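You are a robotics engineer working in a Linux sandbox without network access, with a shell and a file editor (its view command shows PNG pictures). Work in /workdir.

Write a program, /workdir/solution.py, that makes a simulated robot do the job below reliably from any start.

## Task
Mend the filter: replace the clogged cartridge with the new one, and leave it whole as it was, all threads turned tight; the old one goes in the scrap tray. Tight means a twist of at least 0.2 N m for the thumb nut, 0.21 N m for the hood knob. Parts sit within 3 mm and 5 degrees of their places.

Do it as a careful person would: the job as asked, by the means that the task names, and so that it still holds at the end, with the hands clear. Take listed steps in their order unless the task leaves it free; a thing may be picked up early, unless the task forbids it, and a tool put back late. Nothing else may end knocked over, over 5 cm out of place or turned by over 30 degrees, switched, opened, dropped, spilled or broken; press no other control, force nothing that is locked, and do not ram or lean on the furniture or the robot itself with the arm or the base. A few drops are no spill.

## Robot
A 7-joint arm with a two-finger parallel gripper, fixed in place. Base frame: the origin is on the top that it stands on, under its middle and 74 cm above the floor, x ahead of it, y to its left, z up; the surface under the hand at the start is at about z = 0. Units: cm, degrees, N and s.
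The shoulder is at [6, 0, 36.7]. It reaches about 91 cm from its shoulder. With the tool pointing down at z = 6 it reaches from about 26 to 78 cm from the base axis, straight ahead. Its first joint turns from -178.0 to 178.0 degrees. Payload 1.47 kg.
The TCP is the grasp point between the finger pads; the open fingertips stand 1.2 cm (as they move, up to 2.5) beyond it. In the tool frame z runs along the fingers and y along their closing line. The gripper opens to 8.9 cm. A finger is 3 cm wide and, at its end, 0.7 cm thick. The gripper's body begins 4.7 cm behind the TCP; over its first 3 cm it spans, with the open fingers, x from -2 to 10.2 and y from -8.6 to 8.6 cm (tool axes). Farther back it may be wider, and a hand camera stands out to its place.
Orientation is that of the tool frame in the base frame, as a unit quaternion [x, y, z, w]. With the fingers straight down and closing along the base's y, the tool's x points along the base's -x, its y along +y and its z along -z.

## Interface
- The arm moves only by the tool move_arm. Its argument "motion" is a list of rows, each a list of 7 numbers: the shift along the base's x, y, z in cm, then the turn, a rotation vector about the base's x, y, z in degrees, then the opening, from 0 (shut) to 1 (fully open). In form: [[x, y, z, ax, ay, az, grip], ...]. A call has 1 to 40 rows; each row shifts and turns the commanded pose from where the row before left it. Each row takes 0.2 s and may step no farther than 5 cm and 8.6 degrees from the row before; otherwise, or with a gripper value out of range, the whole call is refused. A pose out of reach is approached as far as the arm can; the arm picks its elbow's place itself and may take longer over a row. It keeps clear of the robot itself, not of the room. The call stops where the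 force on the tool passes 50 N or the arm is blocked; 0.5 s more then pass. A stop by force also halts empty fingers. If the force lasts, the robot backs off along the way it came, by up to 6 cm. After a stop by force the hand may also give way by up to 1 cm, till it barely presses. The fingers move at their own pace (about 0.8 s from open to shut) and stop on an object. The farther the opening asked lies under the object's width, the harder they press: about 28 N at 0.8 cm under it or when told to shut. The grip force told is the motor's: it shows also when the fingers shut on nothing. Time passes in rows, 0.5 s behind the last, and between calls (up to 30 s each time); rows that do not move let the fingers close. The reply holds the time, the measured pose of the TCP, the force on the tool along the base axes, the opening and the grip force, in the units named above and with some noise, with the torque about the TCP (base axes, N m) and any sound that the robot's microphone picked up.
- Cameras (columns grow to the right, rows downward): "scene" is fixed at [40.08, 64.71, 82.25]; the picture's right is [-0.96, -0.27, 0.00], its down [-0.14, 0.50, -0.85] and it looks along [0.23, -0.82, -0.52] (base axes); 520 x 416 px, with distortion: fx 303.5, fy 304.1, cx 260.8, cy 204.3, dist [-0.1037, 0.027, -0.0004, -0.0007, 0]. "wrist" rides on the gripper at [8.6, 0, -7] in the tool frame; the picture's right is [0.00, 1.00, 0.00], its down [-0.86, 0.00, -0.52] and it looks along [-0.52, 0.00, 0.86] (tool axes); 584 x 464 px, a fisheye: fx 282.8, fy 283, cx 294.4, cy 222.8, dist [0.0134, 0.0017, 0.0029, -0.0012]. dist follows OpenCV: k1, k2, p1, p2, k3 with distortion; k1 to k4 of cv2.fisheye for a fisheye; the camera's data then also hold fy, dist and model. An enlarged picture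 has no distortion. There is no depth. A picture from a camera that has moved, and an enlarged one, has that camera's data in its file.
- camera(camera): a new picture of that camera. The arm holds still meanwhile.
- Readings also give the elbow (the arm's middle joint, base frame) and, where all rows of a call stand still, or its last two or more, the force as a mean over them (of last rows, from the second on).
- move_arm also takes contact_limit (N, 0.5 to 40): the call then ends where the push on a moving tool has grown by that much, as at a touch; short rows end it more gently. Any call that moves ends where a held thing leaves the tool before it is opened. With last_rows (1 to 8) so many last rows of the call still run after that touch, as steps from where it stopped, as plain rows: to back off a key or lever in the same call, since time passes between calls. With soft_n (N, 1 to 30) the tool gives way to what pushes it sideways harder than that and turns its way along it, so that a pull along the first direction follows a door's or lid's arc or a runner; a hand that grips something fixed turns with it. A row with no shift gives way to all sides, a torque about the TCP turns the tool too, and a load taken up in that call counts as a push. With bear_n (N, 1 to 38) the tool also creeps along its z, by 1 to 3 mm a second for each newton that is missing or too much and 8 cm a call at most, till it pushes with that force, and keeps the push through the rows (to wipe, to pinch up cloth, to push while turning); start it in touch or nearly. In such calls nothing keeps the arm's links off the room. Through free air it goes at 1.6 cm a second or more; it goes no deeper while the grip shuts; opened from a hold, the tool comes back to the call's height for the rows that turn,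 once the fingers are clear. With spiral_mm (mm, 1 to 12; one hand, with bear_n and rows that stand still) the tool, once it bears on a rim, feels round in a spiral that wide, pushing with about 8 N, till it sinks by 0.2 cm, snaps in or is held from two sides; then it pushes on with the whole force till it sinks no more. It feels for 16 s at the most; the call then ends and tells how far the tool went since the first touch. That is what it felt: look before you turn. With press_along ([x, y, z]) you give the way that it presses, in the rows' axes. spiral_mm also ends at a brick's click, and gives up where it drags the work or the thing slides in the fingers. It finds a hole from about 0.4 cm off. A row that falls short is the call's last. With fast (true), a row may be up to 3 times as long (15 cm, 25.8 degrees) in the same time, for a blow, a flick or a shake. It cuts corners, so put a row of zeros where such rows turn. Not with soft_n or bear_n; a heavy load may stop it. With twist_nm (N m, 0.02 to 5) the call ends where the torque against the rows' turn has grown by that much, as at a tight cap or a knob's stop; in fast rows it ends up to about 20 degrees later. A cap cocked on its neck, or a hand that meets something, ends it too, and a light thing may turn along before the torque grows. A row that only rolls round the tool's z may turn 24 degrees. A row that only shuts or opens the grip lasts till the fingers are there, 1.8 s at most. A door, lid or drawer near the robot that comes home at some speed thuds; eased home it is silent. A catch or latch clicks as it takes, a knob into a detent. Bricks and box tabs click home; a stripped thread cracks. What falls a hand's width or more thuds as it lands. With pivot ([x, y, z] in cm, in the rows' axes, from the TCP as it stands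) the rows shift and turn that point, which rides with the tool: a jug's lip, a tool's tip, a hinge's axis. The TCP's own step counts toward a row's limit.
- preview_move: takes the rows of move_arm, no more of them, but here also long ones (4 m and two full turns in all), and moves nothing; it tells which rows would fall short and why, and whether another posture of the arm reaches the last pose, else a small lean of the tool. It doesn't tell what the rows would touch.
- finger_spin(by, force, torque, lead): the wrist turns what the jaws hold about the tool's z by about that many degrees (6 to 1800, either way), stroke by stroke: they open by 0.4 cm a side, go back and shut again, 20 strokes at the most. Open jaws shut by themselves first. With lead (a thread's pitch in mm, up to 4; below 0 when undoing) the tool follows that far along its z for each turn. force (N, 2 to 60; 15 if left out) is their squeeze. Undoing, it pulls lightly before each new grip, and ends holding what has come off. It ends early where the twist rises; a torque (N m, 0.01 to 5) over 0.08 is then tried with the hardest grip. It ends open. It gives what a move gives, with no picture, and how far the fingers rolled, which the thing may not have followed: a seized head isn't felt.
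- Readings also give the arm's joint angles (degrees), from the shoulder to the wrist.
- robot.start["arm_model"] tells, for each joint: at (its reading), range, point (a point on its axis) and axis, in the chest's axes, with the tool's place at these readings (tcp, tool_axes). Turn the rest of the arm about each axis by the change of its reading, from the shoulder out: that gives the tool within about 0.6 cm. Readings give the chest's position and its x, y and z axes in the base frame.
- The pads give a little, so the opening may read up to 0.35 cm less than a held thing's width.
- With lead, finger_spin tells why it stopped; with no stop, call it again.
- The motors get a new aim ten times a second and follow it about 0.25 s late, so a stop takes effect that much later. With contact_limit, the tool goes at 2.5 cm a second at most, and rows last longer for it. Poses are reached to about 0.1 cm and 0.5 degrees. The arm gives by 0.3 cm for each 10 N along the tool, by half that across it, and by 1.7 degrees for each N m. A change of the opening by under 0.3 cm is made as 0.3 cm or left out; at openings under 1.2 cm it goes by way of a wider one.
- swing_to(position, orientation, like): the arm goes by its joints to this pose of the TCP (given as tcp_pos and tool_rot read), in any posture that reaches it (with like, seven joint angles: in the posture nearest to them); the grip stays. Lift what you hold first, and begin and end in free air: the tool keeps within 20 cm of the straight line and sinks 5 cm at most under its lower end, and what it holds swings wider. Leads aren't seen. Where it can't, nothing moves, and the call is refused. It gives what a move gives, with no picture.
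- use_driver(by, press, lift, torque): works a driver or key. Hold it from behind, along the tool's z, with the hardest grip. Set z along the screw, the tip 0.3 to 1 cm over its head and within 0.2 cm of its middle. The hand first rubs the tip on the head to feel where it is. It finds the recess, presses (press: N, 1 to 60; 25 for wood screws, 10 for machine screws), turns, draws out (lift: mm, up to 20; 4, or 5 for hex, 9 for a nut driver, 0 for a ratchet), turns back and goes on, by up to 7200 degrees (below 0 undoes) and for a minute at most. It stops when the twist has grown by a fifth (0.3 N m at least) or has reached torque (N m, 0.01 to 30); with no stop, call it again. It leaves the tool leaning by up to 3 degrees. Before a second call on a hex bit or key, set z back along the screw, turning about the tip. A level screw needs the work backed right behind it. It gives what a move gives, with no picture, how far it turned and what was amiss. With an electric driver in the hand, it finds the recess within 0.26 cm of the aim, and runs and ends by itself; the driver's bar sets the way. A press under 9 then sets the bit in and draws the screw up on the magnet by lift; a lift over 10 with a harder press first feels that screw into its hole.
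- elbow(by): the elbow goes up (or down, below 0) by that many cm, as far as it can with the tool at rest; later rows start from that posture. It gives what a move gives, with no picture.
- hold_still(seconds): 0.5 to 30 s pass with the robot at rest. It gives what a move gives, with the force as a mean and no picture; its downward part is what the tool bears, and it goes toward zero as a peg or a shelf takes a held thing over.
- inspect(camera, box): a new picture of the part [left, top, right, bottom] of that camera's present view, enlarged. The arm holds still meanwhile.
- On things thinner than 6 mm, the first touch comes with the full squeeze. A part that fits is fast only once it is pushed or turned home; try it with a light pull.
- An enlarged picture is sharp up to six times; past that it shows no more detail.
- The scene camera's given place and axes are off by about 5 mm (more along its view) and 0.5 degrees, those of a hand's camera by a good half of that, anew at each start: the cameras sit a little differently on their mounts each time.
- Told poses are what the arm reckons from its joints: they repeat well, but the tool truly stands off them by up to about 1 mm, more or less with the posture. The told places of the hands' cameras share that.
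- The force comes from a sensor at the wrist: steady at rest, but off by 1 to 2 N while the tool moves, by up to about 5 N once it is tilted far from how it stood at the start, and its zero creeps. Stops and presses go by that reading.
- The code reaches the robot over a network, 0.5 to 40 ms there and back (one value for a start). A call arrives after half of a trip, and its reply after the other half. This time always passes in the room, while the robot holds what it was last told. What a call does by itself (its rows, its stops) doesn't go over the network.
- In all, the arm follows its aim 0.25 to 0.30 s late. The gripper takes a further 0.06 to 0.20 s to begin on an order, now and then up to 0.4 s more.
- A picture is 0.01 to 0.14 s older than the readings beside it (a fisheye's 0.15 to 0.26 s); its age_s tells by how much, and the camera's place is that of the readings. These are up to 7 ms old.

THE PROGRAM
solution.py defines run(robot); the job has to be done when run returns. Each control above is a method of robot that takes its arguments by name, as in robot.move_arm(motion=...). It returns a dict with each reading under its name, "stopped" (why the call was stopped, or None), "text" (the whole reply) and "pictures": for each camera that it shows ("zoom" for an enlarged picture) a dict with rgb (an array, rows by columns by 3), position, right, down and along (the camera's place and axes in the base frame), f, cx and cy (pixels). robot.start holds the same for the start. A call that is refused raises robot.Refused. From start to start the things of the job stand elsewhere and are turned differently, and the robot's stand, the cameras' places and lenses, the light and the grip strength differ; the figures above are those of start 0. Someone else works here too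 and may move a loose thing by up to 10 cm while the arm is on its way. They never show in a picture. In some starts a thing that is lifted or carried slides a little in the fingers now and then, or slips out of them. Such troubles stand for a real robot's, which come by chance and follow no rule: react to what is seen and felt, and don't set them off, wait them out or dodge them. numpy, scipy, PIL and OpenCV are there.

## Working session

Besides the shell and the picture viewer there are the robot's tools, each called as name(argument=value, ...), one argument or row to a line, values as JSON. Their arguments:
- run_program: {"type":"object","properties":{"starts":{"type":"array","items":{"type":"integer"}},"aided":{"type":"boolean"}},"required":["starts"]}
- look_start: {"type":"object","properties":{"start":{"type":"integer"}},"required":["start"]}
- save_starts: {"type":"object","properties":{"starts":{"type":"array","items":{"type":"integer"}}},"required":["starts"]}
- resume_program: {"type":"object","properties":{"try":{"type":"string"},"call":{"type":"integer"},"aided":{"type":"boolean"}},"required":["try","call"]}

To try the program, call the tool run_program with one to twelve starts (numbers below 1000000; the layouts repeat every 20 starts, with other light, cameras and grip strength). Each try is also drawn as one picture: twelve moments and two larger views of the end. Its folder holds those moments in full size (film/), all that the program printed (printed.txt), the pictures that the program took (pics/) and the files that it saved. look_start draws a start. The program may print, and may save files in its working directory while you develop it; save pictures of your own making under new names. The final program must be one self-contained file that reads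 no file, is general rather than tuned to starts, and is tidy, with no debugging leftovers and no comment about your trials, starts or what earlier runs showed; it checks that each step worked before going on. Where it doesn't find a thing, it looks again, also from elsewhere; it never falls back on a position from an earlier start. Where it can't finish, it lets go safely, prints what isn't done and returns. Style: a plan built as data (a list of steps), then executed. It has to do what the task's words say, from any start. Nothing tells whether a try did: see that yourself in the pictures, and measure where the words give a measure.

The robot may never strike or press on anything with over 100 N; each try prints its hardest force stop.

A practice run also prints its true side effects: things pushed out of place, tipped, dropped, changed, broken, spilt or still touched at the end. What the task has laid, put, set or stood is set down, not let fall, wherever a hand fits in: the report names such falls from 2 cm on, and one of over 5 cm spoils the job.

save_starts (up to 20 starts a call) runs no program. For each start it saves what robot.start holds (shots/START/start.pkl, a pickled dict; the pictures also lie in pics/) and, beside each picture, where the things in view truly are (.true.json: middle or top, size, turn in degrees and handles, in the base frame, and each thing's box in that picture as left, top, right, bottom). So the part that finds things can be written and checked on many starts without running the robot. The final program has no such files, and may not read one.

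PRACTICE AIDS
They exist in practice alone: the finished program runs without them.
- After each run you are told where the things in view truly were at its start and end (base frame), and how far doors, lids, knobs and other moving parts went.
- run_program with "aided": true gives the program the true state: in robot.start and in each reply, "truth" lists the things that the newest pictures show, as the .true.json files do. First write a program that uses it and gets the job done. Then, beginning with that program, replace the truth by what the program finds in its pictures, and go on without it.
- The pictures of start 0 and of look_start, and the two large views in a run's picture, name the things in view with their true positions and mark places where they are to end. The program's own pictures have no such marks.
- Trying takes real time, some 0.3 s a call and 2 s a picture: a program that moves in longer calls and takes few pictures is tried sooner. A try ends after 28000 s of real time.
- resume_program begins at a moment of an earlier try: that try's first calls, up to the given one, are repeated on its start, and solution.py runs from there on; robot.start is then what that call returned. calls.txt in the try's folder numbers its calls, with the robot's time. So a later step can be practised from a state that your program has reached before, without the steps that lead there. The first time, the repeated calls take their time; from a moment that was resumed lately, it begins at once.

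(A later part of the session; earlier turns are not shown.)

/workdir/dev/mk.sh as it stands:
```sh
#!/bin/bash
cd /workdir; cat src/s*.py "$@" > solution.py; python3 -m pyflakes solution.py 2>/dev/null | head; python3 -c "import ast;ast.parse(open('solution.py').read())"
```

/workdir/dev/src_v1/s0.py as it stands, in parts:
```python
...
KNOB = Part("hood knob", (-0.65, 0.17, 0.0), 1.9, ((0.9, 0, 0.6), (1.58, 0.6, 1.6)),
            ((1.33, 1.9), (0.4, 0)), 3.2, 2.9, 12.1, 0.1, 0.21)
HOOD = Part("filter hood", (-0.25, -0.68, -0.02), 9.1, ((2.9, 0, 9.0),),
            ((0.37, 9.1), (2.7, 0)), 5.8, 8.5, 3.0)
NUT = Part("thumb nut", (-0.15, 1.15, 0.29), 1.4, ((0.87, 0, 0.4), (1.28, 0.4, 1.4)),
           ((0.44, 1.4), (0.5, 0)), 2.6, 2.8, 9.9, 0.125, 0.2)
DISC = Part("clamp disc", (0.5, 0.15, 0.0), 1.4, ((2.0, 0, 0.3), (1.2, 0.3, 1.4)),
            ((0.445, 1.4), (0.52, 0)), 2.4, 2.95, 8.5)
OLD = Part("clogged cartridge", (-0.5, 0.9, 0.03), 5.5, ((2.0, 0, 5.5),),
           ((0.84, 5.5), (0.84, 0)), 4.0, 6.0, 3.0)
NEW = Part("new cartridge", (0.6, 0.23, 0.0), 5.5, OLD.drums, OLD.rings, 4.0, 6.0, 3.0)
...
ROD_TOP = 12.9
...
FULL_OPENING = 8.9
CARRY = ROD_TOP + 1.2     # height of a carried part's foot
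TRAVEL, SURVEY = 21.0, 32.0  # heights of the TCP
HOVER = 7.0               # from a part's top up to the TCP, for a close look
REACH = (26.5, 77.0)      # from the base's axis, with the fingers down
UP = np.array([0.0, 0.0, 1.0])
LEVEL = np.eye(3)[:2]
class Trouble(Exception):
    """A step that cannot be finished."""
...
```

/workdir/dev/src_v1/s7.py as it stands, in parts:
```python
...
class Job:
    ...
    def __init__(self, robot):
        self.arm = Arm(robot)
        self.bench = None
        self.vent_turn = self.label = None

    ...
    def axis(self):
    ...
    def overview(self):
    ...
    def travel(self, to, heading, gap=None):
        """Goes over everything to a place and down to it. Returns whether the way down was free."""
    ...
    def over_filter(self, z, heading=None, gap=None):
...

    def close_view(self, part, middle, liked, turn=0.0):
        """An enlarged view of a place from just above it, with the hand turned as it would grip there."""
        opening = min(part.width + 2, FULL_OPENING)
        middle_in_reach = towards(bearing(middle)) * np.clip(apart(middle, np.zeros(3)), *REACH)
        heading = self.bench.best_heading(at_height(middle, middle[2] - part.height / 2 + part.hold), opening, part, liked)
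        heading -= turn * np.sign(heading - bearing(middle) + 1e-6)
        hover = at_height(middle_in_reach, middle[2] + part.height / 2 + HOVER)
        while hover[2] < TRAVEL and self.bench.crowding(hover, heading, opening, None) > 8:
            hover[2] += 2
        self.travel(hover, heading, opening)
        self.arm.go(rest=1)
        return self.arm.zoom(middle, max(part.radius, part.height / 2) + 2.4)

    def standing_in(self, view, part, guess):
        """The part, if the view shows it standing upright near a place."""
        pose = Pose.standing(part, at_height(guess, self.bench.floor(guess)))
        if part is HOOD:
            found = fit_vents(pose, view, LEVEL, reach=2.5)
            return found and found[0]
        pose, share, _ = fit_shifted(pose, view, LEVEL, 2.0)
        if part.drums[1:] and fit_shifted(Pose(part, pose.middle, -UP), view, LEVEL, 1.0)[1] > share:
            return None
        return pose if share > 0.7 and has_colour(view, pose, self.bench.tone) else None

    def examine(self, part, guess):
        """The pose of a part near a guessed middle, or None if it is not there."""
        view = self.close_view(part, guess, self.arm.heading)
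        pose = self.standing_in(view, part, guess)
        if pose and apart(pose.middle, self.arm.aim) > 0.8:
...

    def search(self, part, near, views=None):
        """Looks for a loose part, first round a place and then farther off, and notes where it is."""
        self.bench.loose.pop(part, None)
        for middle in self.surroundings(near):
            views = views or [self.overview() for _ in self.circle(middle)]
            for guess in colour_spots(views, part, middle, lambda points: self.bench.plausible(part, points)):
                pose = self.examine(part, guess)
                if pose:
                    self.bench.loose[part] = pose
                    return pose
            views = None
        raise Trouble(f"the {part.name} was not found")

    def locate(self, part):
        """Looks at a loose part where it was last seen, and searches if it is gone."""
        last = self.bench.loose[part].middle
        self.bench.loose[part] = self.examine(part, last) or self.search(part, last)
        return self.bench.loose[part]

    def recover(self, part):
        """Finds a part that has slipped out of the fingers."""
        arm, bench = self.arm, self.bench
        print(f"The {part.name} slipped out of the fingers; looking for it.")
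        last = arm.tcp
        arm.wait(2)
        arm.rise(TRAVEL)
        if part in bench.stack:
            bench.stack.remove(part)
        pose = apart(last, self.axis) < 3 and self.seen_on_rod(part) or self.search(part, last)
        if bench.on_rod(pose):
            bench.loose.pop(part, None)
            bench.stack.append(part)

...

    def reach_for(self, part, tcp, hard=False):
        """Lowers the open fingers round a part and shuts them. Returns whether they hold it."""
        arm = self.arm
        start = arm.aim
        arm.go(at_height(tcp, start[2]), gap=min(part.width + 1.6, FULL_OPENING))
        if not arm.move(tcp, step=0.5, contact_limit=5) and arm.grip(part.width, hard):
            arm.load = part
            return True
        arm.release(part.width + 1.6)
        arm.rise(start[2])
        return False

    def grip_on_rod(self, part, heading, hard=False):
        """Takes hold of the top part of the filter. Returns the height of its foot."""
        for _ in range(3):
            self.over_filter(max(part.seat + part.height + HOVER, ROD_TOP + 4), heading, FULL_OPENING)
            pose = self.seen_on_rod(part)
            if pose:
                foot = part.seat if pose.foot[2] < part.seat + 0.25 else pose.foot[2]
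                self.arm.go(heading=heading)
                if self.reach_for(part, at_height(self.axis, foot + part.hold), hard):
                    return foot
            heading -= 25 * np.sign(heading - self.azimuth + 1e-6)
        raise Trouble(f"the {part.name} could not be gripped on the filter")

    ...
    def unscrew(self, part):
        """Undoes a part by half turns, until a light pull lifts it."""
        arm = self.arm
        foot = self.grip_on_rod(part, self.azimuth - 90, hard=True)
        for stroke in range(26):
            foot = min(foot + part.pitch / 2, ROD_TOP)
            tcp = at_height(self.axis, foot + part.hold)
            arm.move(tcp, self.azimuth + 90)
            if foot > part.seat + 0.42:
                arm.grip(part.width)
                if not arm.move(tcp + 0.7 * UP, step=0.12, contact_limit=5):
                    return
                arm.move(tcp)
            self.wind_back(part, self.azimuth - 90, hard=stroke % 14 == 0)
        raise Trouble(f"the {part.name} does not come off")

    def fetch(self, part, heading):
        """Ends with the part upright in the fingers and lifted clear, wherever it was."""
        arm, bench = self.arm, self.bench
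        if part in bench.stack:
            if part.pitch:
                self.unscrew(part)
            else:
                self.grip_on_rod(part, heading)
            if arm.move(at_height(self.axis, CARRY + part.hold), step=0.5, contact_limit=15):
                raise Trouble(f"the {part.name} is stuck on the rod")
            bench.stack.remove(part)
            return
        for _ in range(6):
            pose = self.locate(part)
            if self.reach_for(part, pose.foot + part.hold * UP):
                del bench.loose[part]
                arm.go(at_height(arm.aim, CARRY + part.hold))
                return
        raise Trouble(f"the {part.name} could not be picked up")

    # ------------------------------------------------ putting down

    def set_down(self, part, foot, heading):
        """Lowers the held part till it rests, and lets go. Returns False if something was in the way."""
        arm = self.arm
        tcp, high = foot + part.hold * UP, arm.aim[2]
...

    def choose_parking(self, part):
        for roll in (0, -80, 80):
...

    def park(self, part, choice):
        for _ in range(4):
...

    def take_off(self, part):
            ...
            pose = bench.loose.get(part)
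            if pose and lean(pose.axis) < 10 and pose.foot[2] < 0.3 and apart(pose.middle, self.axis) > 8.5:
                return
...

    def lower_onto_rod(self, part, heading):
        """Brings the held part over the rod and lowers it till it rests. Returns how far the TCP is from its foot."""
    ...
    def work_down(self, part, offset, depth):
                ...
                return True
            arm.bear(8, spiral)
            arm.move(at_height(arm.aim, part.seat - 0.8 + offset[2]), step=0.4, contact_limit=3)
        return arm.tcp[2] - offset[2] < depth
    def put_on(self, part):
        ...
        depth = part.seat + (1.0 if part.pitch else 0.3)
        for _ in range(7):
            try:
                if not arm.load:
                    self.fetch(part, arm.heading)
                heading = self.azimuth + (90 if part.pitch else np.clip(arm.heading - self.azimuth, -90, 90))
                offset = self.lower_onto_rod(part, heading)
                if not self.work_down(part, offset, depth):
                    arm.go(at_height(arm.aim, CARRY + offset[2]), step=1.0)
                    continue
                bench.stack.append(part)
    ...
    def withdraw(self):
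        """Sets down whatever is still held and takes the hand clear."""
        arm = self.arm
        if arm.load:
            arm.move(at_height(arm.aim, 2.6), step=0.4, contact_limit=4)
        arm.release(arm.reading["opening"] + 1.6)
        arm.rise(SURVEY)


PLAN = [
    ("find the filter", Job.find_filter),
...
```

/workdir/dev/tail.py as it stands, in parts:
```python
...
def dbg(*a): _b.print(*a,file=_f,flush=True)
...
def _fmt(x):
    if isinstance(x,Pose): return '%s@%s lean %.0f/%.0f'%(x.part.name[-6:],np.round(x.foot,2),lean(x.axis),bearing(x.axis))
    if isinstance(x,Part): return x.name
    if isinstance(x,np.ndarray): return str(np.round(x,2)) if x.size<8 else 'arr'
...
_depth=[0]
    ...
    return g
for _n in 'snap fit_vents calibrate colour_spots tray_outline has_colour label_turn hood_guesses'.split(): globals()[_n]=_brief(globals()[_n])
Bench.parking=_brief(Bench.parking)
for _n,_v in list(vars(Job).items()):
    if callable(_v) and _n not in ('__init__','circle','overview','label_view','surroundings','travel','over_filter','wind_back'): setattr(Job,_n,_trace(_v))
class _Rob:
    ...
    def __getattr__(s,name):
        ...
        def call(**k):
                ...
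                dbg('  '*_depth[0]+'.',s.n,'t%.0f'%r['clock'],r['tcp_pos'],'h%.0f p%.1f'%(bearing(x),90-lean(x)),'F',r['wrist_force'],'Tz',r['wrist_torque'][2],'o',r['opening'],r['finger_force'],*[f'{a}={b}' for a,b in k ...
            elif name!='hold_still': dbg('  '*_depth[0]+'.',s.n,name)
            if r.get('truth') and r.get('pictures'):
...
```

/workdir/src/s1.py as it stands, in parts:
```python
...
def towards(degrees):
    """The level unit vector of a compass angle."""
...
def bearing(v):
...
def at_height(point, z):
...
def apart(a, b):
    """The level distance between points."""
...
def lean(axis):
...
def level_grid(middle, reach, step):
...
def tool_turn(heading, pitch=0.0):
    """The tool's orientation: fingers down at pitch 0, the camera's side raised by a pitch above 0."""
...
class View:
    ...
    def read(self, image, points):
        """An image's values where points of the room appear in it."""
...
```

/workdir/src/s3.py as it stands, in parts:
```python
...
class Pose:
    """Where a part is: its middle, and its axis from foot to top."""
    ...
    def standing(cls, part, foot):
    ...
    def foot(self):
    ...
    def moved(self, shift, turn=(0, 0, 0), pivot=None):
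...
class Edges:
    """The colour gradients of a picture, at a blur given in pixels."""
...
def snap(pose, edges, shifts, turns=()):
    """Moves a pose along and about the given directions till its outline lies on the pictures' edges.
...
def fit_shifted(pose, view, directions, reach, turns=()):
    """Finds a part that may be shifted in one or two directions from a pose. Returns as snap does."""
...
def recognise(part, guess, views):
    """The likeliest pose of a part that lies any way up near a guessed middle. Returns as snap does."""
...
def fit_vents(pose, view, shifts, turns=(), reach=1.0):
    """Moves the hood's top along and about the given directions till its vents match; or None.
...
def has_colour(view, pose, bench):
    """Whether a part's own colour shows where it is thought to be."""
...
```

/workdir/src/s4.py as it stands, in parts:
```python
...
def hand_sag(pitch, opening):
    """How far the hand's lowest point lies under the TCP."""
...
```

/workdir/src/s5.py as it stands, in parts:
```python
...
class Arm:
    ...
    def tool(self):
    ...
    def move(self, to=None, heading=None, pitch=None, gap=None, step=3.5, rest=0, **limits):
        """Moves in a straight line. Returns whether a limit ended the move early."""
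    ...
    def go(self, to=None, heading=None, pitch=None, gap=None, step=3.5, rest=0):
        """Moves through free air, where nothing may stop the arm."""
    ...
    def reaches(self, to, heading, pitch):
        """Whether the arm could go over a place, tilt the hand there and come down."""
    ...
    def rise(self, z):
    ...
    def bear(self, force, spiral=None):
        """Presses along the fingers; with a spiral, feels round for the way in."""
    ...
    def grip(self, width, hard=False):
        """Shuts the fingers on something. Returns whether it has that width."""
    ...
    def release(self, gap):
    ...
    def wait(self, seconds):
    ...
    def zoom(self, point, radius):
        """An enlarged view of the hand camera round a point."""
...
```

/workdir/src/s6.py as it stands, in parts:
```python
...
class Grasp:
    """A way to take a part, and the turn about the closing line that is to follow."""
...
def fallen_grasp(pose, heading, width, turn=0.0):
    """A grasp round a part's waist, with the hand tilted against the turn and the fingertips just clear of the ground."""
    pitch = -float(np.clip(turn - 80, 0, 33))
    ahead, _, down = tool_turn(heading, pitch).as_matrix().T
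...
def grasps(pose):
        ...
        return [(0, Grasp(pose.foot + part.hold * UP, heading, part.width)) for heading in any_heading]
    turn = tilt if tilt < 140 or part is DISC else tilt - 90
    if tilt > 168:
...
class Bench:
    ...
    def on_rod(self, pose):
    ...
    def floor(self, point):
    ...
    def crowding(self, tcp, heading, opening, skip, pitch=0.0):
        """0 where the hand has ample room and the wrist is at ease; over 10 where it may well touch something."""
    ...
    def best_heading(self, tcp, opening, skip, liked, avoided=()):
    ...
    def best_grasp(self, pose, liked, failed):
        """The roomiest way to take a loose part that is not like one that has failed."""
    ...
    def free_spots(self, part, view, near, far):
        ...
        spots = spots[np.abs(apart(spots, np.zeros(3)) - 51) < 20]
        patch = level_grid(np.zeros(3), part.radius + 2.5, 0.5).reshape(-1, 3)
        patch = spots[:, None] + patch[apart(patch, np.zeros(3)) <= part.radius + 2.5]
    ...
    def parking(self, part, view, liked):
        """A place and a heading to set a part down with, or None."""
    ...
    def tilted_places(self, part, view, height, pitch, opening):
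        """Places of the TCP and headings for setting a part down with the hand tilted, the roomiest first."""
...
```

```bash
cd /workdir; python3 - <<'EOF'
def sub(path,old,new,count=1):
    s=open(path).read(); assert s.count(old)>=1,(path,old); open(path,'w').write(s.replace(old,new,count))
def between(path,a,b,new):
    s=open(path).read(); i=s.index(a); j=s.index(b,i); open(path,'w').write(s[:i]+new+s[j:])
sub('src/s6.py','np.clip(turn - 80, 0, 33)','np.clip(turn - 70, 0, 33)')
sub('src/s6.py','else tilt - 90','else tilt - 100')
P='src/s7.py'
between(P,'    def close_view(','    def search(','''    def close_view(self, part, middle, avoided=()):
        """An enlarged view of a place from just above it, with the hand turned as it would grip there."""
        arm, bench, opening = self.arm, self.bench, min(part.width + 2, FULL_OPENING)
        tcp = middle + (part.hold - part.height / 2) * UP
        heading = bench.best_heading(tcp, opening, part, arm.heading, avoided)
        hover = at_height(towards(bearing(middle)) * np.clip(apart(middle, BASE), *REACH), middle[2] + part.height / 2 + HOVER)
        while hover[2] < TRAVEL and bench.crowding(hover, heading, opening, None) > 8:
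            hover[2] += 2
        self.travel(hover, heading, opening)
        arm.go(rest=1)
        return arm.zoom(middle, max(part.radius, part.height / 2) + 2.6)

    def seen_standing(self, part, guess):
        """The part's pose, if one view shows it standing upright near a place."""
        pose = Pose.standing(part, at_height(guess, self.bench.floor(guess)))
        view = self.close_view(part, pose.middle)
        if part is HOOD:
            found = fit_vents(pose, view, LEVEL, reach=2.0)
            return found and found[0]
        pose, share, _ = fit_shifted(pose, view, LEVEL, 1.5)
        if part.drums[1:] and fit_shifted(Pose(part, pose.middle, -UP), view, LEVEL, 1.0)[1] > share:
            return None
        return pose if share > 0.7 and has_colour(view, pose, self.bench.tone) else None

    def seen_anyhow(self, part, guess):
        """The part's pose, if views from two sides show it near a guessed middle, whichever way up."""
        for _ in range(2):
            first = self.close_view(part, guess)
            views = [first, self.close_view(part, guess, [self.arm.heading])]
            pose, share, _ = recognise(part, guess, views)
            if share < 0.4 or not any(has_colour(view, pose, self.bench.tone) for view in views):
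                return None
            if share > 0.55 and np.linalg.norm(pose.middle - guess) < 2:
                return Pose(part, pose.middle, -pose.axis) if part in (OLD, NEW) and pose.axis[2] < 0 else pose
            guess = pose.middle
        return None

    def seen_on_rod(self, part):
        """The part's pose if it is on the rod, at whatever height."""
        self.over_filter(max(part.seat + part.height + HOVER, ROD_TOP + 4), gap=FULL_OPENING)
        middle = (part.seat + ROD_TOP) / 2 if part.height < 3 else part.seat + 0.8
        pose = Pose.standing(part, at_height(self.axis, middle))
        view = self.arm.zoom(pose.top, part.radius + 2.4)
        pose, share, _ = fit_shifted(pose, view, UP[None], middle - part.seat + 0.3)
        if part is HOOD:
            found = fit_vents(pose, view, UP[None], LEVEL)
            return found and found[0]
        pose, share, _ = snap(pose, [Edges(view)], np.eye(3))
        return pose if share > 0.62 and has_colour(view, pose, self.bench.tone) and self.bench.on_rod(pose) else None

''')
sub(P,'pose = self.examine(part, guess)','pose = self.seen_anyhow(part, guess)')
between(P,'    def locate(','    def recover(','''    def locate(self, part):
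        """Looks at a loose part where it was last seen, and searches if it is gone."""
        last = self.bench.loose[part]
        stood = last.upright and abs(last.foot[2] - self.bench.floor(last.foot)) < 0.3
        self.bench.loose[part] = (stood and self.seen_standing(part, last.middle)
                                  or self.seen_anyhow(part, last.middle) or self.search(part, last.middle))
        return self.bench.loose[part]

''')
between(P,'    def reach_for(','    def grip_on_rod(','''    def reach_for(self, part, grasp, hard=False):
        """Lowers the open fingers round a part and shuts them. Returns whether they hold it."""
        arm = self.arm
        above = at_height(grasp.tcp, arm.aim[2])
        if not self.travel(above, grasp.heading, grasp.opening):
            return False
        if grasp.pitch:
            arm.go(pitch=grasp.pitch)
        arm.move(grasp.tcp, step=0.5, contact_limit=5)
        if arm.tcp[2] < grasp.tcp[2] + 0.3 and arm.grip(grasp.width, hard):
            arm.load, self.taken_from = part, grasp
            return True
        arm.release(grasp.opening)
        arm.rise(above[2])
        return False

''')
sub(P,'''                self.arm.go(heading=heading)
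                if self.reach_for(part, at_height(self.axis, foot + part.hold), hard):''','''                if self.reach_for(part, Grasp(at_height(self.axis, foot + part.hold), heading, part.width), hard):''')
between(P,'''        for _ in range(6):
            pose = self.locate(part)
            if self.reach_for(part, pose.foot''','    # ------------------------------------------------ putting down','''        failed = []
        for _ in range(12):
            pose = self.locate(part)
            grasp = bench.best_grasp(pose, arm.heading, failed)
            if not self.reach_for(part, grasp):
                failed.append(grasp)
                continue
            del bench.loose[part]
            arm.rise(CARRY + part.hold)
            if pose.upright:
                return
            self.turn_over(pose, grasp)
        raise Trouble(f"the {part.name} could not be picked up upright")

    def turn_over(self, pose, grasp):
        """Puts a fallen part that is now held on a free place, turned as far toward upright as the grasp allows."""
        arm, bench, part = self.arm, self.bench, pose.part
        pitch = min(grasp.pitch + grasp.turn, 80 if grasp.turn > 150 else 70)
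        held = pose.moved(-grasp.tcp)
        nod = tool_turn(grasp.heading, pitch) * tool_turn(grasp.heading, grasp.pitch).inv()
        held = held.moved(0, nod.as_rotvec(), BASE)
        lowest = hand_sag(pitch, grasp.width) + 0.2
        height = max(held.sag - held.middle[2], lowest)
        places = (place for view in self.lookouts()
                  for place in bench.tilted_places(part, view, height, pitch, grasp.opening)[:20])
        tcp, heading = next((place for place in places if arm.reaches(*place, pitch)), (None, None))
        if tcp is None:
            raise Trouble(f"there is no room to turn the {part.name} over")
        arm.go(at_height(tcp, TRAVEL), heading)
        arm.go(pitch=pitch, rest=2)
        arm.move(at_height(tcp, max(height - 0.6, lowest)), step=0.4, contact_limit=3)
        if arm.tcp[2] > height + 1.2:
            arm.rise(TRAVEL)
            return self.turn_over(pose, grasp)
        arm.release(grasp.opening + 0.6)
        bench.loose[part] = Pose.standing(part, at_height(tcp + arm.tool.apply(1.5 * UP), 0))
        arm.rise(TRAVEL)
        arm.go(pitch=0.0)

''')
between(P,'    def choose_parking(','    def park(','''    def lookouts(self):
        """Views of the bench from over the filter, one after the other as they are needed."""
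        for roll in (0, -80, 80):
            self.over_filter(SURVEY - 2, self.azimuth + np.clip(self.arm.heading - self.azimuth + roll, -90, 90))
            yield self.overview()

    def choose_parking(self, part):
        for view in self.lookouts():
            choice = self.bench.parking(part, view, self.azimuth + (60 if part.pitch else 0))
            if choice:
                return choice
        raise Trouble(f"there is no free place for the {part.name}")

''')
sub(P,'if pose and lean(pose.axis) < 10 and pose.foot[2] < 0.3','if pose and pose.upright and pose.foot[2] < 0.3')
sub(P,'self.vent_turn = self.label = None','self.vent_turn = self.label = self.taken_from = None')
between(P,'''        if part is HOOD:
            found = fit_vents(slid''','    def lower_onto_rod','''        if part is HOOD:
            found = fit_vents(slid, view, np.eye(3), [side])
            pose = found[0] if found else pose
            if lean(pose.axis) < 2.2:
                pose = Pose.standing(part, at_height(arm.tcp, pose.foot[2]))
        elif share > 0.4:
            free, better, _ = fit_shifted(slid, view, np.array([ahead, down]), 0.8, [side])
            pose = free if better > share + 0.35 and better > 0.6 else slid
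        tilt = np.degrees(np.arcsin(pose.axis @ ahead))
        return arm.tool.inv().apply(pose.foot - arm.tcp), tilt if abs(tilt) > 1.5 else 0.0

''')
sub(P,'''            arm.bear(8, spiral)
''','''            arm.grip(part.width, hard=True)
            arm.bear(8, spiral)
''')
sub(P,'''        for _ in range(7):
            try:
                if not arm.load:
                    self.fetch(part, arm.heading)
''','''        for attempt in range(7):
            try:
                if not arm.load:
                    self.fetch(part, self.azimuth + 45 * (-1) ** attempt)
''')
sub(P,'''                    arm.go(at_height(arm.aim, CARRY + offset[2]), step=1.0)
''','''                    arm.grip(part.width)
                    arm.go(at_height(arm.aim, CARRY + offset[2]), step=1.0)
''')
between(P,'        if arm.load:\n            arm.move(at_height(arm.aim, 2.6)','        arm.release(arm.reading','''        if arm.load:
            grasp = self.taken_from
            if apart(arm.aim, grasp.tcp) > 1:
                arm.rise(TRAVEL + 2)
                arm.go(at_height(grasp.tcp, arm.aim[2]), grasp.heading, grasp.pitch)
            arm.move(at_height(arm.aim, grasp.tcp[2]), step=0.4, contact_limit=4)
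''')
sub('src/s0.py','UP = np.array','BASE = np.zeros(3)\nUP = np.array')
import glob
for f in glob.glob('src/s*.py'):
    s=open(f).read(); import re
    s=re.sub(r'(apart\([^\n]*?), np\.zeros\(3\)\)',lambda m:m.group(0) if ('level_grid(np.zeros' in m.group(0) or 'patch' in m.group(0)) else m.group(1)+', BASE)',s); open(f,'w').write(s)
s=open('dev/tail.py').read()
s=s.replace("'snap fit_vents calibrate","'fit_shifted recognise fit_vents calibrate").replace("'surroundings','travel'","'surroundings','lookouts','travel'")
s=s.replace("    if isinstance(x,Part)","    if isinstance(x,Grasp): return 'grasp %s h%.0f w%.1f p%.0f turn%.0f'%(np.round(x.tcp,1),x.heading,x.width,x.pitch,x.turn)\n    if isinstance(x,Part)")
s=s.replace("elif name!='hold_still'","elif name=='preview_move': dbg('  '*_depth[0]+'.',s.n,name,r['text'][:90])\n            elif name!='hold_still'")
open('dev/tail.py','w').write(s)
EOF
grep -n "BASE\|np.zeros(3)" src/*.py | cut -c1-170
cat > dev/drop.py <<'EOF'

# ======== dev: deliberate drops to practise the recovery
def _drop(job,part,rng):
    arm,bench=job.arm,job.bench
    try:
        job.fetch(part,arm.heading)
        to=job.axis+rng.uniform(6,14)*towards(bearing(arm.aim-job.axis)+rng.uniform(-40,40))
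        low=3 if part.height>3 else 8
        arm.go(at_height(to,CARRY+part.hold)); arm.go(pitch=float(rng.uniform(-30,50)))
        if part.height>3: arm.go(at_height(to,rng.uniform(low,10)+part.hold))
        arm.release(FULL_OPENING); arm.wait(1); arm.rise(TRAVEL); arm.go(pitch=0.0)
    except Slipped: pass
    job.recover(part)
    for _ in range(4):
        try:
            c=job.choose_parking(part); job.fetch(part,arm.heading); job.park(part,c); return job.locate(part)
        except Slipped: job.recover(part)
def _drops(job):
    rng=np.random.default_rng(int(abs(job.axis[0]*1e4))%100000)
    for part in DROPS:
        t0=job.arm.reading['clock']; dbg('@@ drop',part.name)
        try: p=_drop(job,part,rng); print('ok',part.name.split()[-1],round(job.arm.reading['clock']-t0),end=None) if 0 else dbg('@@ ok',part.name,round(job.arm.reading['clock']-t0))
        except Trouble as e:
            print('FAILED',part.name,e); dbg('@@ FAILED',part.name,e)
            job.withdraw(); job.arm.go(pitch=0.0)
_print=print
def print(*a): dbg('##',*a) if 'slipped' in str(a[0]) else _print(*a)
DROPS=[NUT,DISC,KNOB,NEW,HOOD]
PLAN=PLAN[:6]+[('drops',_drops)]
EOF
dev/mk.sh dev/tail.py dev/drop.py
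```

```text
src/s0.py:56:BASE = np.zeros(3)
src/s2.py:52:    workable = (np.abs(apart(places, BASE) - 52) < 26) & (places[..., 0] > -20)
src/s2.py:77:        distance = apart(level_grid(np.zeros(3), np.ceil(outer), step), np.zeros(3))
src/s3.py:157:    shifts = level_grid(np.zeros(3), 2.0, 0.125).reshape(-1, 3)
src/s3.py:193:    middles = level_grid(np.zeros(3), reach, 0.07).reshape(-1, 3)[:, :2]
src/s6.py:120:        spots = spots[np.abs(apart(spots, BASE) - 51) < 20]
src/s6.py:121:        patch = level_grid(np.zeros(3), part.radius + 2.5, 0.5).reshape(-1, 3)
src/s6.py:122:        patch = spots[:, None] + patch[apart(patch, np.zeros(3)) <= part.radius + 2.5]
src/s6.py:160:        return rating * (np.abs(apart(points, BASE) - np.mean(REACH)) < np.ptp(REACH) / 2 + 3)
src/s7.py:72:        middle = towards(azimuth) * np.clip(apart(middle, BASE), 34, 66)
src/s7.py:132:        hover = at_height(towards(bearing(middle)) * np.clip(apart(middle, BASE), *REACH), middle[2] + part.height / 2 + HOVER)
src/s7.py:299:        held = held.moved(0, nod.as_rotvec(), BASE)
src/s7.py:373:        radius = apart(spots, BASE)
```

run_program(
  starts=[0,5,7,8,9,11],
  aided=true,
)

```text
start 0: the program ran to its end; ended at 2586 s after 1479 calls; force stops 0; side effects: none; picture: runs/028_start0/film.png
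truly, at the start (base frame, cm): new cartridge middle [56.0, -16.3, 2.8], turned 97.0 degrees; filter hood middle [46.0, -12.0, 7.6], turned 180.0 degrees; hood knob middle [46.0, -12.0, 13.1], turned 180.0 degrees; scrap top [29.5, -10.5, 0.4], turned 180.0 degrees; leaflet middle [20.7, -29.2, 13.3], turned -177.0 degrees; scrap tray middle [29.5, -10.5, 1.5], turned 180.0 degrees
truly, at the end (base frame, cm): new cartridge middle [55.3, -32.6, 1.9], turned -42.0 degrees; clamp disc middle [67.7, -8.8, 0.7], turned -164.0 degrees; filter hood middle [67.4, -14.1, 2.9], turned 38.0 degrees; thumb nut middle [57.2, -7.9, 0.7], turned -87.0 degrees; hood knob middle [52.0, -1.7, 1.0], turned 15.0 degrees; clogged cartridge middle [46.0, -12.1, 5.8], turned -179.0 degrees; scrap top [29.5, -10.5, 0.4], turned 180.0 degrees; leaflet middle [21.1, -30.9, 13.3], turned 179.0 degrees; scrap tray middle [29.5, -10.5, 1.5], turned 180.0 degrees
FAILED new cartridge the new cartridge could not be picked up upright
FAILED filter hood the filter hood was not found

start 5: the program ran to its end; ended at 1565 s after 911 calls; force stops 0; side effects: none; picture: runs/028_start5/film.png
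truly, at the start (base frame, cm): new cartridge middle [60.2, -17.0, 2.8], turned 104.0 degrees; filter hood middle [46.0, -12.0, 7.6], turned 180.0 degrees; hood knob middle [46.0, -12.0, 13.1], turned 180.0 degrees; scrap top [29.5, -10.5, 0.4], turned 180.0 degrees
truly, at the end (base frame, cm): new cartridge middle [65.2, -25.4, 2.8], turned 77.0 degrees; clamp disc middle [49.2, -18.9, 0.7], turned -148.0 degrees; filter hood middle [56.4, -22.3, 2.9], turned 44.0 degrees; thumb nut middle [38.5, -21.1, 0.7], turned 32.0 degrees; hood knob middle [48.4, 1.2, 1.0], turned -49.0 degrees; clogged cartridge middle [46.0, -12.1, 5.8], turned -179.0 degrees; scrap top [29.5, -10.5, 0.4], turned 180.0 degrees
FAILED clamp disc the clamp disc could not be picked up upright
FAILED filter hood the filter hood was not found

start 7: the program ran to its end; ended at 3256 s after 1743 calls; force stops 0; side effects: mf nut on the floor; picture: runs/028_start7/film.png
truly, at the start (base frame, cm): new cartridge middle [52.0, 7.3, 2.8], turned -42.0 degrees; filter hood middle [51.0, -12.0, 7.6], turned 180.0 degrees; hood knob middle [51.0, -12.0, 13.1], turned 180.0 degrees; scrap top [34.5, -10.5, 0.4], turned 180.0 degrees; leaflet middle [21.4, -33.9, 13.3], turned -163.0 degrees
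truly, at the end (base frame, cm): new cartridge middle [60.8, 5.3, 2.0], turned -3.0 degrees; clamp disc middle [58.9, -18.7, 0.7], turned -6.0 degrees; filter hood middle [47.4, -2.2, 4.6], turned -124.0 degrees; thumb nut middle [90.6, 83.4, -72.7], turned 73.0 degrees; hood knob middle [86.2, -28.5, 1.0], turned 174.0 degrees; clogged cartridge middle [51.0, -12.0, 5.8], turned -179.0 degrees; scrap top [34.5, -10.5, 0.4], turned 180.0 degrees; scrap tray middle [34.5, -10.5, 1.5], turned 180.0 degrees
FAILED thumb nut the thumb nut was not found
FAILED hood knob the hood knob could not be picked up upright
FAILED new cartridge the new cartridge was not found

start 8: the program ran to its end; ended at 2158 s after 1181 calls; force stops 0; side effects: none; picture: runs/028_start8/film.png
truly, at the start (base frame, cm): new cartridge middle [41.9, 5.5, 2.8], turned -76.0 degrees; filter hood middle [51.0, -7.0, 7.6], turned 180.0 degrees; hood knob middle [51.0, -7.0, 13.1], turned 180.0 degrees; scrap top [34.5, -5.5, 0.4], turned 180.0 degrees; leaflet middle [25.1, -31.9, 13.3], turned -174.0 degrees
truly, at the end (base frame, cm): new cartridge middle [56.1, -16.1, 2.8], turned -13.0 degrees; clamp disc middle [86.0, -21.4, 0.7], turned -87.0 degrees; filter hood middle [61.6, -7.0, 4.6], turned -142.0 degrees; thumb nut middle [64.0, 3.6, 0.7], turned -107.0 degrees; hood knob middle [53.0, 3.2, 1.0], turned 138.0 degrees; clogged cartridge middle [51.0, -7.0, 5.8], turned -179.0 degrees; scrap top [33.4, -5.5, 0.4], turned -175.0 degrees; scrap tray middle [33.4, -5.5, 1.5], turned -175.0 degrees
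FAILED clamp disc the clamp disc was not found

start 9: the program ran to its end; ended at 804 s after 472 calls; force stops 0; side effects: none; picture: runs/028_start9/film.png
truly, at the start (base frame, cm): new cartridge middle [55.8, -9.0, 2.8], turned 162.0 degrees; filter hood middle [46.0, -12.0, 7.6], turned 180.0 degrees; hood knob middle [46.0, -12.0, 13.1], turned 180.0 degrees; scrap top [29.5, -10.5, 0.4], turned 180.0 degrees; leaflet middle [13.6, -35.4, 13.3], turned 160.0 degrees
truly, at the end (base frame, cm): new cartridge middle [55.8, -9.0, 2.8], turned 162.0 degrees; clamp disc middle [69.2, -21.4, 0.7], turned 178.0 degrees; filter hood middle [55.2, -19.8, 4.6], turned 180.0 degrees; thumb nut middle [39.1, -20.2, 0.7], turned -21.0 degrees; hood knob middle [48.1, -1.6, 1.0], turned -37.0 degrees; clogged cartridge middle [46.0, -12.0, 5.8], turned -179.0 degrees; scrap top [29.5, -10.5, 0.4], turned 180.0 degrees
Stopped: row 1 steps farther than a row can; nothing moved. Not done: drops

start 11: the program ran to its end; ended at 1294 s after 763 calls; force stops 0; side effects: none; picture: runs/028_start11/film.png
truly, at the start (base frame, cm): new cartridge middle [63.8, -21.0, 2.8], turned -167.0 degrees; filter hood middle [46.0, -17.0, 7.6], turned -180.0 degrees; hood knob middle [46.0, -17.0, 13.1], turned -180.0 degrees; scrap top [29.5, -15.5, 0.4], turned -180.0 degrees; leaflet middle [14.8, -39.4, 13.3], turned 168.0 degrees; scrap tray middle [29.5, -15.5, 1.5], turned -180.0 degrees
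truly, at the end (base frame, cm): new cartridge middle [39.2, -25.1, 2.8], turned -155.0 degrees; clamp disc middle [57.6, -10.4, 0.7], turned -145.0 degrees; filter hood middle [64.9, -24.2, 2.9], turned 98.0 degrees; thumb nut middle [41.8, -5.9, 0.7], turned 106.0 degrees; hood knob middle [49.5, -7.1, 1.0], turned 126.0 degrees; clogged cartridge middle [46.0, -17.0, 5.8], turned -179.0 degrees; scrap top [29.5, -15.5, 0.4], turned -180.0 degrees; leaflet middle [14.8, -39.4, 13.3], turned 168.0 degrees; scrap tray middle [29.5, -15.5, 1.5], turned -180.0 degrees
FAILED filter hood the filter hood was not found
```

```bash
cd /workdir; cat > dev/tr.py <<'EOF'
import sys,re
# compact trace of the drop practice: tr.py run [part word] [max lines]
run=sys.argv[1]; word=sys.argv[2] if len(sys.argv)>2 else ''; mx=int(sys.argv[3]) if len(sys.argv)>3 else 60
cur=None; n=0; T={}; out=[]
for l in open(f'/workdir/runs/{run}/dbg.txt'):
    l=l.strip()
    m=re.match(r'TRUTH (.*?) (\[.*)',l)
    if m: T[m[1]]=re.sub(r' yaw \S+','',m[2])
    if l.startswith('@@ drop'): cur=l[8:]
    if not cur or word not in cur: continue
    if l.startswith('@@') or 'REFUSED' in l: out.append(l)
    elif l.startswith('= recognise'): out.append('   rec '+l[19:]+'  T '+T.get(cur,''))
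    elif l.startswith('< seen_standing'): out.append('   stand '+l[22:]+'  T '+T.get(cur,''))
    elif l.startswith('> reach_for'): out.append('  '+l[l.index('grasp'):])
    elif l.startswith('< reach_for'): out[-1]+=' -> '+l[12:]
    elif l.startswith('> turn_over'): out[-1]+=' turn_over'
    elif l.startswith('> search'): out.append('  search')
    elif 'slipped' in l: out.append('  slipped')
    elif l.startswith('= has_colour False') and out[-1].startswith('   rec'): out[-1]+=' nocolour'
print('\n'.join(out[:mx]))
EOF
for s in 0 5 7 8 9 11; do echo "== $s"; grep "@@ [oF]" runs/028_start$s/dbg.txt | tr '\n' ';'; echo; done; python3 dev/tr.py 028_start11 "" 50; grep -B6 -A2 REFUSED runs/028_start9/dbg.txt | cut -c1-200
```

```text
== 0
@@ ok thumb nut 111;@@ ok clamp disc 106;@@ ok hood knob 233;@@ FAILED new cartridge the new cartridge could not be picked up upright;@@ FAILED filter hood the filter hood was not found;
== 5
@@ ok thumb nut 136;@@ FAILED clamp disc the clamp disc could not be picked up upright;@@ ok hood knob 118;@@ ok new cartridge 168;@@ FAILED filter hood the filter hood was not found;
== 7
@@ FAILED thumb nut the thumb nut was not found;@@ ok clamp disc 126;@@ FAILED hood knob the hood knob could not be picked up upright;@@ FAILED new cartridge the new cartridge was not found;@@ ok filter hood 95;
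== 8
@@ ok thumb nut 439;@@ FAILED clamp disc the clamp disc was not found;@@ ok hood knob 210;@@ ok new cartridge 159;@@ ok filter hood 215;
== 9
@@ ok thumb nut 171;
== 11
@@ ok thumb nut 107;@@ ok clamp disc 109;@@ ok hood knob 221;@@ ok new cartridge 97;@@ FAILED filter hood the filter hood was not found;
@@ drop thumb nut
   stand @[41.85 -5.79  0.  ] lean 0/0  T [41.8, -5.8, 0.7] tilt 0
  grasp [41.8 -5.8  2.8] h-18 w2.6 p0 turn0 -> True
  slipped
  search
   rec @[40.81  7.79  0.03] lean 2/78, 0.93, 176)  T [40.8, 7.8, 0.7] tilt 0
   stand @[40.8  7.8  0. ] lean 0/0  T [40.8, 7.8, 0.7] tilt 0
  grasp [40.8  7.8  2.8] h-49 w2.6 p0 turn0 -> True
   stand @[41.82 -5.91  0.  ] lean 0/0  T [41.8, -5.9, 0.7] tilt 0
@@ ok thumb nut 107
@@ drop clamp disc
   stand @[ 57.41 -12.9    0.  ] lean 0/0  T [57.3, -12.9, 0.7] tilt 0
  grasp [ 57.4 -12.9   3. ] h27 w2.4 p0 turn0 -> True
  slipped
  search
   rec @[ 55.69 -16.89  -0.08] lean 0/139, 0.89, 348)  T [55.7, -16.9, 0.7] tilt 0
   stand @[ 55.72 -16.94   0.  ] lean 0/0  T [55.7, -16.9, 0.7] tilt 0
  grasp [ 55.7 -16.9   3. ] h-57 w2.4 p0 turn0 -> True
   stand @[ 57.67 -10.37   0.  ] lean 0/0  T [57.6, -10.4, 0.7] tilt 0
@@ ok clamp disc 109
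@@ drop hood knob
   stand @[49.79 -7.2   0.  ] lean 0/0  T [49.8, -7.2, 1.0] tilt 0
  grasp [49.8 -7.2  2.9] h22 w3.2 p0 turn0 -> True
  slipped
  search
   rec @[67.18 -3.81  1.82] lean 179/-55, 0.92, 291)  T [67.2, -3.8, 1.0] tilt 180
   rec @[67.17 -3.81  1.8 ] lean 179/-68, 0.92, 291)  T [67.2, -3.8, 1.0] tilt 180
  grasp [67.4 -4.1  2.7] h-53 w3.2 p-9 turn79 -> True turn_over
   rec @[ 69.36 -12.19  -0.02] lean 1/128, 0.94, 242)  T [69.4, -12.1, 1.0] tilt 0
   rec @[ 69.32 -12.16  -0.04] lean 1/119, 0.93, 241)  T [69.4, -12.1, 1.0] tilt 0
  grasp [ 69.3 -12.2   2.9] h-60 w3.2 p0 turn0 -> True
   stand @[49.49 -7.13  0.  ] lean 0/0  T [49.5, -7.1, 1.0] tilt 0
@@ ok hood knob 221
@@ drop new cartridge
   stand @[ 63.86 -20.96   0.  ] lean 0/0  T [63.8, -21.0, 2.8] tilt 0
  grasp [ 63.9 -21.    6. ] h32 w4.0 p0 turn0 -> True
  slipped
  search
   rec @[ 57.29 -14.73  -0.13] lean 0/-9, 0.94, 306)  T [57.3, -14.7, 2.8] tilt 0
   stand @[ 57.37 -14.74   0.  ] lean 0/0  T [57.3, -14.7, 2.8] tilt 0
  grasp [ 57.4 -14.7   6. ] h16 w4.0 p0 turn0 -> True
   stand @[ 39.26 -25.15   0.  ] lean 0/0  T [39.2, -25.1, 2.8] tilt 0
@@ ok new cartridge 97
@@ drop filter hood
   stand @[ 53.75 -26.2    0.  ] lean 0/0  T [53.7, -26.2, 4.6] tilt 0
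  grasp [ 53.7 -26.2   8.5] h14 w5.8 p0 turn0 -> True
  slipped
  search
   rec @[ 60.4  -24.56   2.98] lean 90/2, 0.37, 428)  T [64.9, -24.2, 2.9] tilt 90
   rec @[ 67.45 -26.56   4.96] lean 120/80, 0.18, 553)  T [64.9, -24.2, 2.9] tilt 90
        . 466 t800 [69.2, -21.36, 8.15] h33 p15.6 F [-0.6, 0.4, -0.2] Tz -0.03 o 4.37 0.0 
        . 467 t800 [69.21, -21.36, 8.16] h33 p15.6 F [-0.4, 0.1, 0.0] Tz -0.02 o 4.37 0.0 
        . 468 inspect
      < close_view .
      > close_view clamp disc [ 69.26 -21.32   0.56] (32.89)
        . 469 t802 [69.22, -21.33, 20.95] h33 p15.6 F [-0.6, 0.4, 0.1] Tz -0.03 o 4.37 0.1 
REFUSED move_arm row 1 steps farther than a row can; nothing moved
## Stopped: row 1 steps farther than a row can; nothing moved. Not done: drops
> withdraw
```

```bash
cd /workdir; n=$(grep -n REFUSED runs/028_start9/dbg.txt | cut -d: -f1); sed -n "$((n-60)),$((n-5))p" runs/028_start9/dbg.txt | grep -E "^\s*\. .* t[0-9]|turn_over|reach_for|preview" | cut -c1-220 | tail -24
```

```text
          . 444 t758 [69.68, -20.96, 8.26] h-37 p0.0 F [0.1, 0.0, 0.0] Tz 0.0 o 4.37 0.2 contact_limit=6 
          . 445 t759 [69.68, -20.96, 8.26] h-37 p0.1 F [0.2, 0.2, -0.1] Tz 0.0 o 4.37 0.1 
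          . 446 t760 [69.68, -20.96, 8.26] h-37 p0.1 F [0.0, -0.2, -0.2] Tz 0.0 o 4.37 0.0 
          . 448 t761 [69.68, -20.97, 20.91] h-37 p0.1 F [-0.2, -0.1, -0.1] Tz 0.01 o 4.37 0.0 
          . 449 t762 [69.71, -20.99, 20.85] h43 p-0.0 F [0.1, 0.1, -0.3] Tz -0.01 o 4.37 0.1 
          . 450 t768 [69.71, -20.98, 8.36] h43 p-0.0 F [-0.2, 0.1, 0.0] Tz 0.0 o 4.37 0.0 contact_limit=6 
          . 451 t769 [69.69, -20.97, 8.35] h43 p-0.0 F [0.1, 0.2, -0.1] Tz 0.0 o 4.37 0.0 
          . 452 t770 [69.69, -20.97, 8.34] h43 p-0.0 F [0.0, 0.2, -0.2] Tz 0.0 o 4.37 0.1 
  > reach_for clamp disc grasp [ 70.2 -20.7   2.8] h33 w4.0 p-33 turn179
    . 454 t775 [69.64, -20.97, 20.91] h43 p-0.0 F [-0.2, 0.1, -0.7] Tz -0.01 o 4.37 0.1 
    . 455 t776 [70.21, -20.66, 21.02] h33 p-0.1 F [0.0, 0.3, 0.2] Tz 0.01 o 5.57 0.1 
    . 456 t781 [70.15, -20.66, 8.42] h33 p-0.1 F [-0.1, 0.2, -0.1] Tz 0.0 o 5.57 0.0 contact_limit=6 
    . 457 t782 [70.18, -20.65, 8.49] h33 p-0.1 F [0.1, -0.1, -0.2] Tz -0.01 o 5.57 0.0 
    . 458 t784 [70.05, -20.52, 8.53] h33 p-17.6 F [0.6, 0.0, 0.0] Tz -0.01 o 5.57 0.0  out of reach, approached as far as the arm can: row 4 (row 4: the arm is stretch
    . 459 t786 [69.83, -20.48, 4.4] h33 p-17.6 F [0.6, -0.1, 0.3] Tz -0.01 o 5.57 0.0 contact_limit=5  out of reach, approached as far as the arm can: row 10 (row 10: the arm is stret
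    . 460 t787 [69.84, -20.49, 4.41] h33 p-17.5 F [0.6, -0.1, 0.1] Tz -0.01 o 5.57 0.2 
    . 461 t788 [69.84, -20.45, 9.91] h33 p-17.5 F [0.5, -0.3, -0.5] Tz -0.02 o 5.57 0.0 
  < reach_for False
        . 462 t790 [69.7, -20.38, 20.46] h33 p-17.4 F [0.5, -0.1, -0.2] Tz -0.01 o 5.57 0.1  out of reach, approached as far as the arm can: row 4 (row 4: the arm is stretch
        . 463 t791 [68.73, -21.06, 20.41] h33 p15.6 F [-0.1, 0.2, 0.0] Tz -0.01 o 4.37 0.0 
        . 464 t797 [68.79, -21.06, 7.74] h33 p15.6 F [-0.6, 0.3, 0.2] Tz -0.03 o 4.37 0.1 contact_limit=6 
        . 465 t798 [68.77, -21.04, 7.73] h33 p15.6 F [-0.4, 0.2, -0.1] Tz -0.02 o 4.37 0.1 
        . 466 t800 [69.2, -21.36, 8.15] h33 p15.6 F [-0.6, 0.4, -0.2] Tz -0.03 o 4.37 0.0 
        . 467 t800 [69.21, -21.36, 8.16] h33 p15.6 F [-0.4, 0.1, 0.0] Tz -0.02 o 4.37 0.0 
```

```bash
cd /workdir; python3 dev/tr.py 028_start0 cartridge 26; python3 dev/tr.py 028_start5 disc 22;  python3 dev/tr.py 028_start7 knob 16; python3 dev/tr.py 028_start7 cartridge 12
```

```text
@@ drop new cartridge
   stand @[ 55.99 -16.27   0.  ] lean 0/0  T [56.0, -16.3, 2.8] tilt 0
  grasp [ 56.  -16.3   6. ] h34 w4.0 p0 turn0 -> True
  slipped
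  search
   rec @[ 53.61 -34.23   1.9 ] lean 90/47, 0.74, 312)  T [55.5, -32.2, 1.9] tilt 90
   rec @[ 53.61 -34.24   1.87] lean 90/47, 0.76, 312)  T [55.5, -32.2, 1.9] tilt 90
  grasp [ 56.1 -31.6   2.8] h47 w4.0 p-20 turn90 -> False
   rec @[ 53.64 -34.21   1.89] lean 91/48, 0.69, 312)  T [55.5, -32.2, 1.9] tilt 90
  grasp [ 56.1 -31.5   2.8] h48 w4.0 p-21 turn91 -> False
   rec @[ 53.58 -34.21   1.84] lean 90/47, 0.70, 312)  T [55.5, -32.2, 1.9] tilt 90
  grasp [ 56.1 -31.5   2.8] h47 w4.0 p-20 turn90 -> False
   rec @[ 53.62 -34.2    1.88] lean 91/48, 0.67, 312)  T [55.5, -32.2, 1.9] tilt 90
  grasp [ 56.1 -31.5   2.8] h48 w4.0 p-21 turn91 -> False
   rec @[ 57.34 -30.16   1.84] lean 90/-133, 0.71, 312)  T [55.5, -32.2, 1.9] tilt 90
  grasp [ 56.1 -31.5   2.8] h47 w4.0 p-20 turn90 -> False
   rec @[ 53.62 -34.22   1.9 ] lean 90/47, 0.72, 312)  T [55.5, -32.2, 1.9] tilt 90
  grasp [ 56.1 -31.6   2.9] h47 w4.0 p-20 turn90 -> False
   rec @[ 53.59 -34.23   1.81] lean 89/48, 0.76, 311)  T [55.5, -32.2, 1.9] tilt 90
  grasp [ 56.  -31.6   2.8] h48 w4.0 p-19 turn89 -> False
   rec @[ 57.3  -30.15   1.86] lean 90/-133, 0.68, 311)  T [55.5, -32.2, 1.9] tilt 90
  grasp [ 56.  -31.5   2.8] h47 w4.0 p-20 turn90 -> False
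   rec @[ 53.59 -34.2    1.86] lean 89/47, 0.71, 311)  T [55.5, -32.2, 1.9] tilt 90
  grasp [ 56.  -31.5   2.8] h47 w4.0 p-19 turn89 -> False
   rec @[ 53.61 -34.19   1.88] lean 89/47, 0.69, 311)  T [55.5, -32.2, 1.9] tilt 90
  grasp [ 56.1 -31.5   2.9] h47 w4.0 p-19 turn89 -> False
@@ drop clamp disc
   stand @[ 52.15 -22.49   0.  ] lean 0/0  T [52.0, -22.5, 0.7] tilt 0
  grasp [ 52.1 -22.5   3. ] h-13 w2.4 p0 turn0 -> True
  slipped
  search
   rec @[ 49.25 -18.89  -0.09] lean 0/3, 0.89, 348)  T [49.2, -18.9, 0.7] tilt 0
   stand @[ 49.27 -18.93   0.  ] lean 0/0  T [49.2, -18.9, 0.7] tilt 0
  grasp [ 49.3 -18.9   3. ] h-71 w2.4 p0 turn0 -> False
   stand @[ 49.28 -18.93   0.  ] lean 0/0  T [49.2, -18.9, 0.7] tilt 0
  grasp [ 49.3 -18.9   3. ] h-51 w2.4 p0 turn0 -> False
   stand @[ 49.27 -18.92   0.  ] lean 0/0  T [49.2, -18.9, 0.7] tilt 0
  grasp [ 49.3 -18.9   3. ] h-71 w2.4 p0 turn0 -> False
   stand @[ 49.26 -18.93   0.  ] lean 0/0  T [49.2, -18.9, 0.7] tilt 0
  grasp [ 49.3 -18.9   3. ] h-91 w2.4 p0 turn0 -> False
   stand @[ 49.29 -18.92   0.  ] lean 0/0  T [49.2, -18.9, 0.7] tilt 0
  grasp [ 49.3 -18.9   3. ] h-51 w2.4 p0 turn0 -> False
   stand @[ 49.26 -18.93   0.  ] lean 0/0  T [49.2, -18.9, 0.7] tilt 0
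  grasp [ 49.3 -18.9   3. ] h-71 w2.4 p0 turn0 -> False
   stand @[ 49.28 -18.94   0.  ] lean 0/0  T [49.2, -18.9, 0.7] tilt 0
  grasp [ 49.3 -18.9   3. ] h-31 w2.4 p0 turn0 -> False
   stand @[ 49.28 -18.93   0.  ] lean 0/0  T [49.2, -18.9, 0.7] tilt 0
  grasp [ 49.3 -18.9   3. ] h-71 w2.4 p0 turn0 -> False
@@ drop hood knob
   stand @[ 63.14 -11.88   0.  ] lean 0/0  T [63.1, -11.9, 1.0] tilt 0
  grasp [ 63.1 -11.9   2.9] h-21 w3.2 p0 turn0 -> True
  slipped
  search
   rec @[ 52.41 -26.8    2.39] lean 58/-178, 0.56, 276)  T [86.2, -28.5, 1.0] tilt 180
   rec @[ 52.9  -25.05   2.96] lean 63/-180, 0.78, 276)  T [86.2, -28.5, 1.0] tilt 180
   rec @[ 52.2  -24.11   6.21] lean 121/0, 0.61, 306)  T [86.2, -28.5, 1.0] tilt 180
   rec @[ 52.48 -23.34   6.98] lean 120/0, 0.62, 304)  T [86.2, -28.5, 1.0] tilt 180
  grasp [ 54.4 -23.3   7.9] h0 w3.2 p-33 turn120 -> False
   rec @[ 54.47 -23.76   7.28] lean 62/-180, 0.45, 309)  T [86.2, -28.5, 1.0] tilt 180 nocolour nocolour
  search
   rec @[ 52.01 -24.83   1.5 ] lean 56/-180, 0.58, 276)  T [86.2, -28.5, 1.0] tilt 180
   rec @[ 52.51 -22.82   2.61] lean 59/-180, 0.63, 276)  T [86.2, -28.5, 1.0] tilt 180
   rec @[ 52.61 -21.94   2.76] lean 60/-180, 0.60, 276)  T [86.2, -28.5, 1.0] tilt 180
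   rec @[ 51.52 -20.35  -0.14] lean 58/-179, 0.59, 276)  T [86.2, -28.5, 1.0] tilt 180
@@ drop new cartridge
   stand @[52.05  7.35  0.  ] lean 0/0  T [52.0, 7.3, 2.8] tilt 0
  grasp [52.   7.4  6. ] h-42 w4.0 p0 turn0 -> True
  slipped
  search
   rec @[ 39.29 -20.39   4.17] lean 87/-78, 0.35, 311)  T [54.5, -1.2, 11.1] tilt 90
   rec @[ 40.62 -33.39   0.81] lean 150/44, 0.29, 304)  T [54.5, -1.2, 11.1] tilt 90
   rec @[ 42.06 -26.44   5.12] lean 59/-79, 0.22, 256)  T [54.5, -1.2, 11.1] tilt 90
   rec @[ 45.62 -33.27   0.71] lean 87/177, 0.37, 312)  T [54.5, -1.2, 11.1] tilt 90
   rec @[ 52.79 -11.14   4.67] lean 153/22, 0.39, 291)  T [54.5, -1.2, 11.1] tilt 90
   rec @[54.56  0.34  4.52] lean 2/119, 0.30, 279)  T [54.7, -1.2, 11.1] tilt 90
   rec @[ 44.23 -36.03   3.14] lean 93/82, 0.29, 252)  T [54.7, -1.2, 11.1] tilt 90
```

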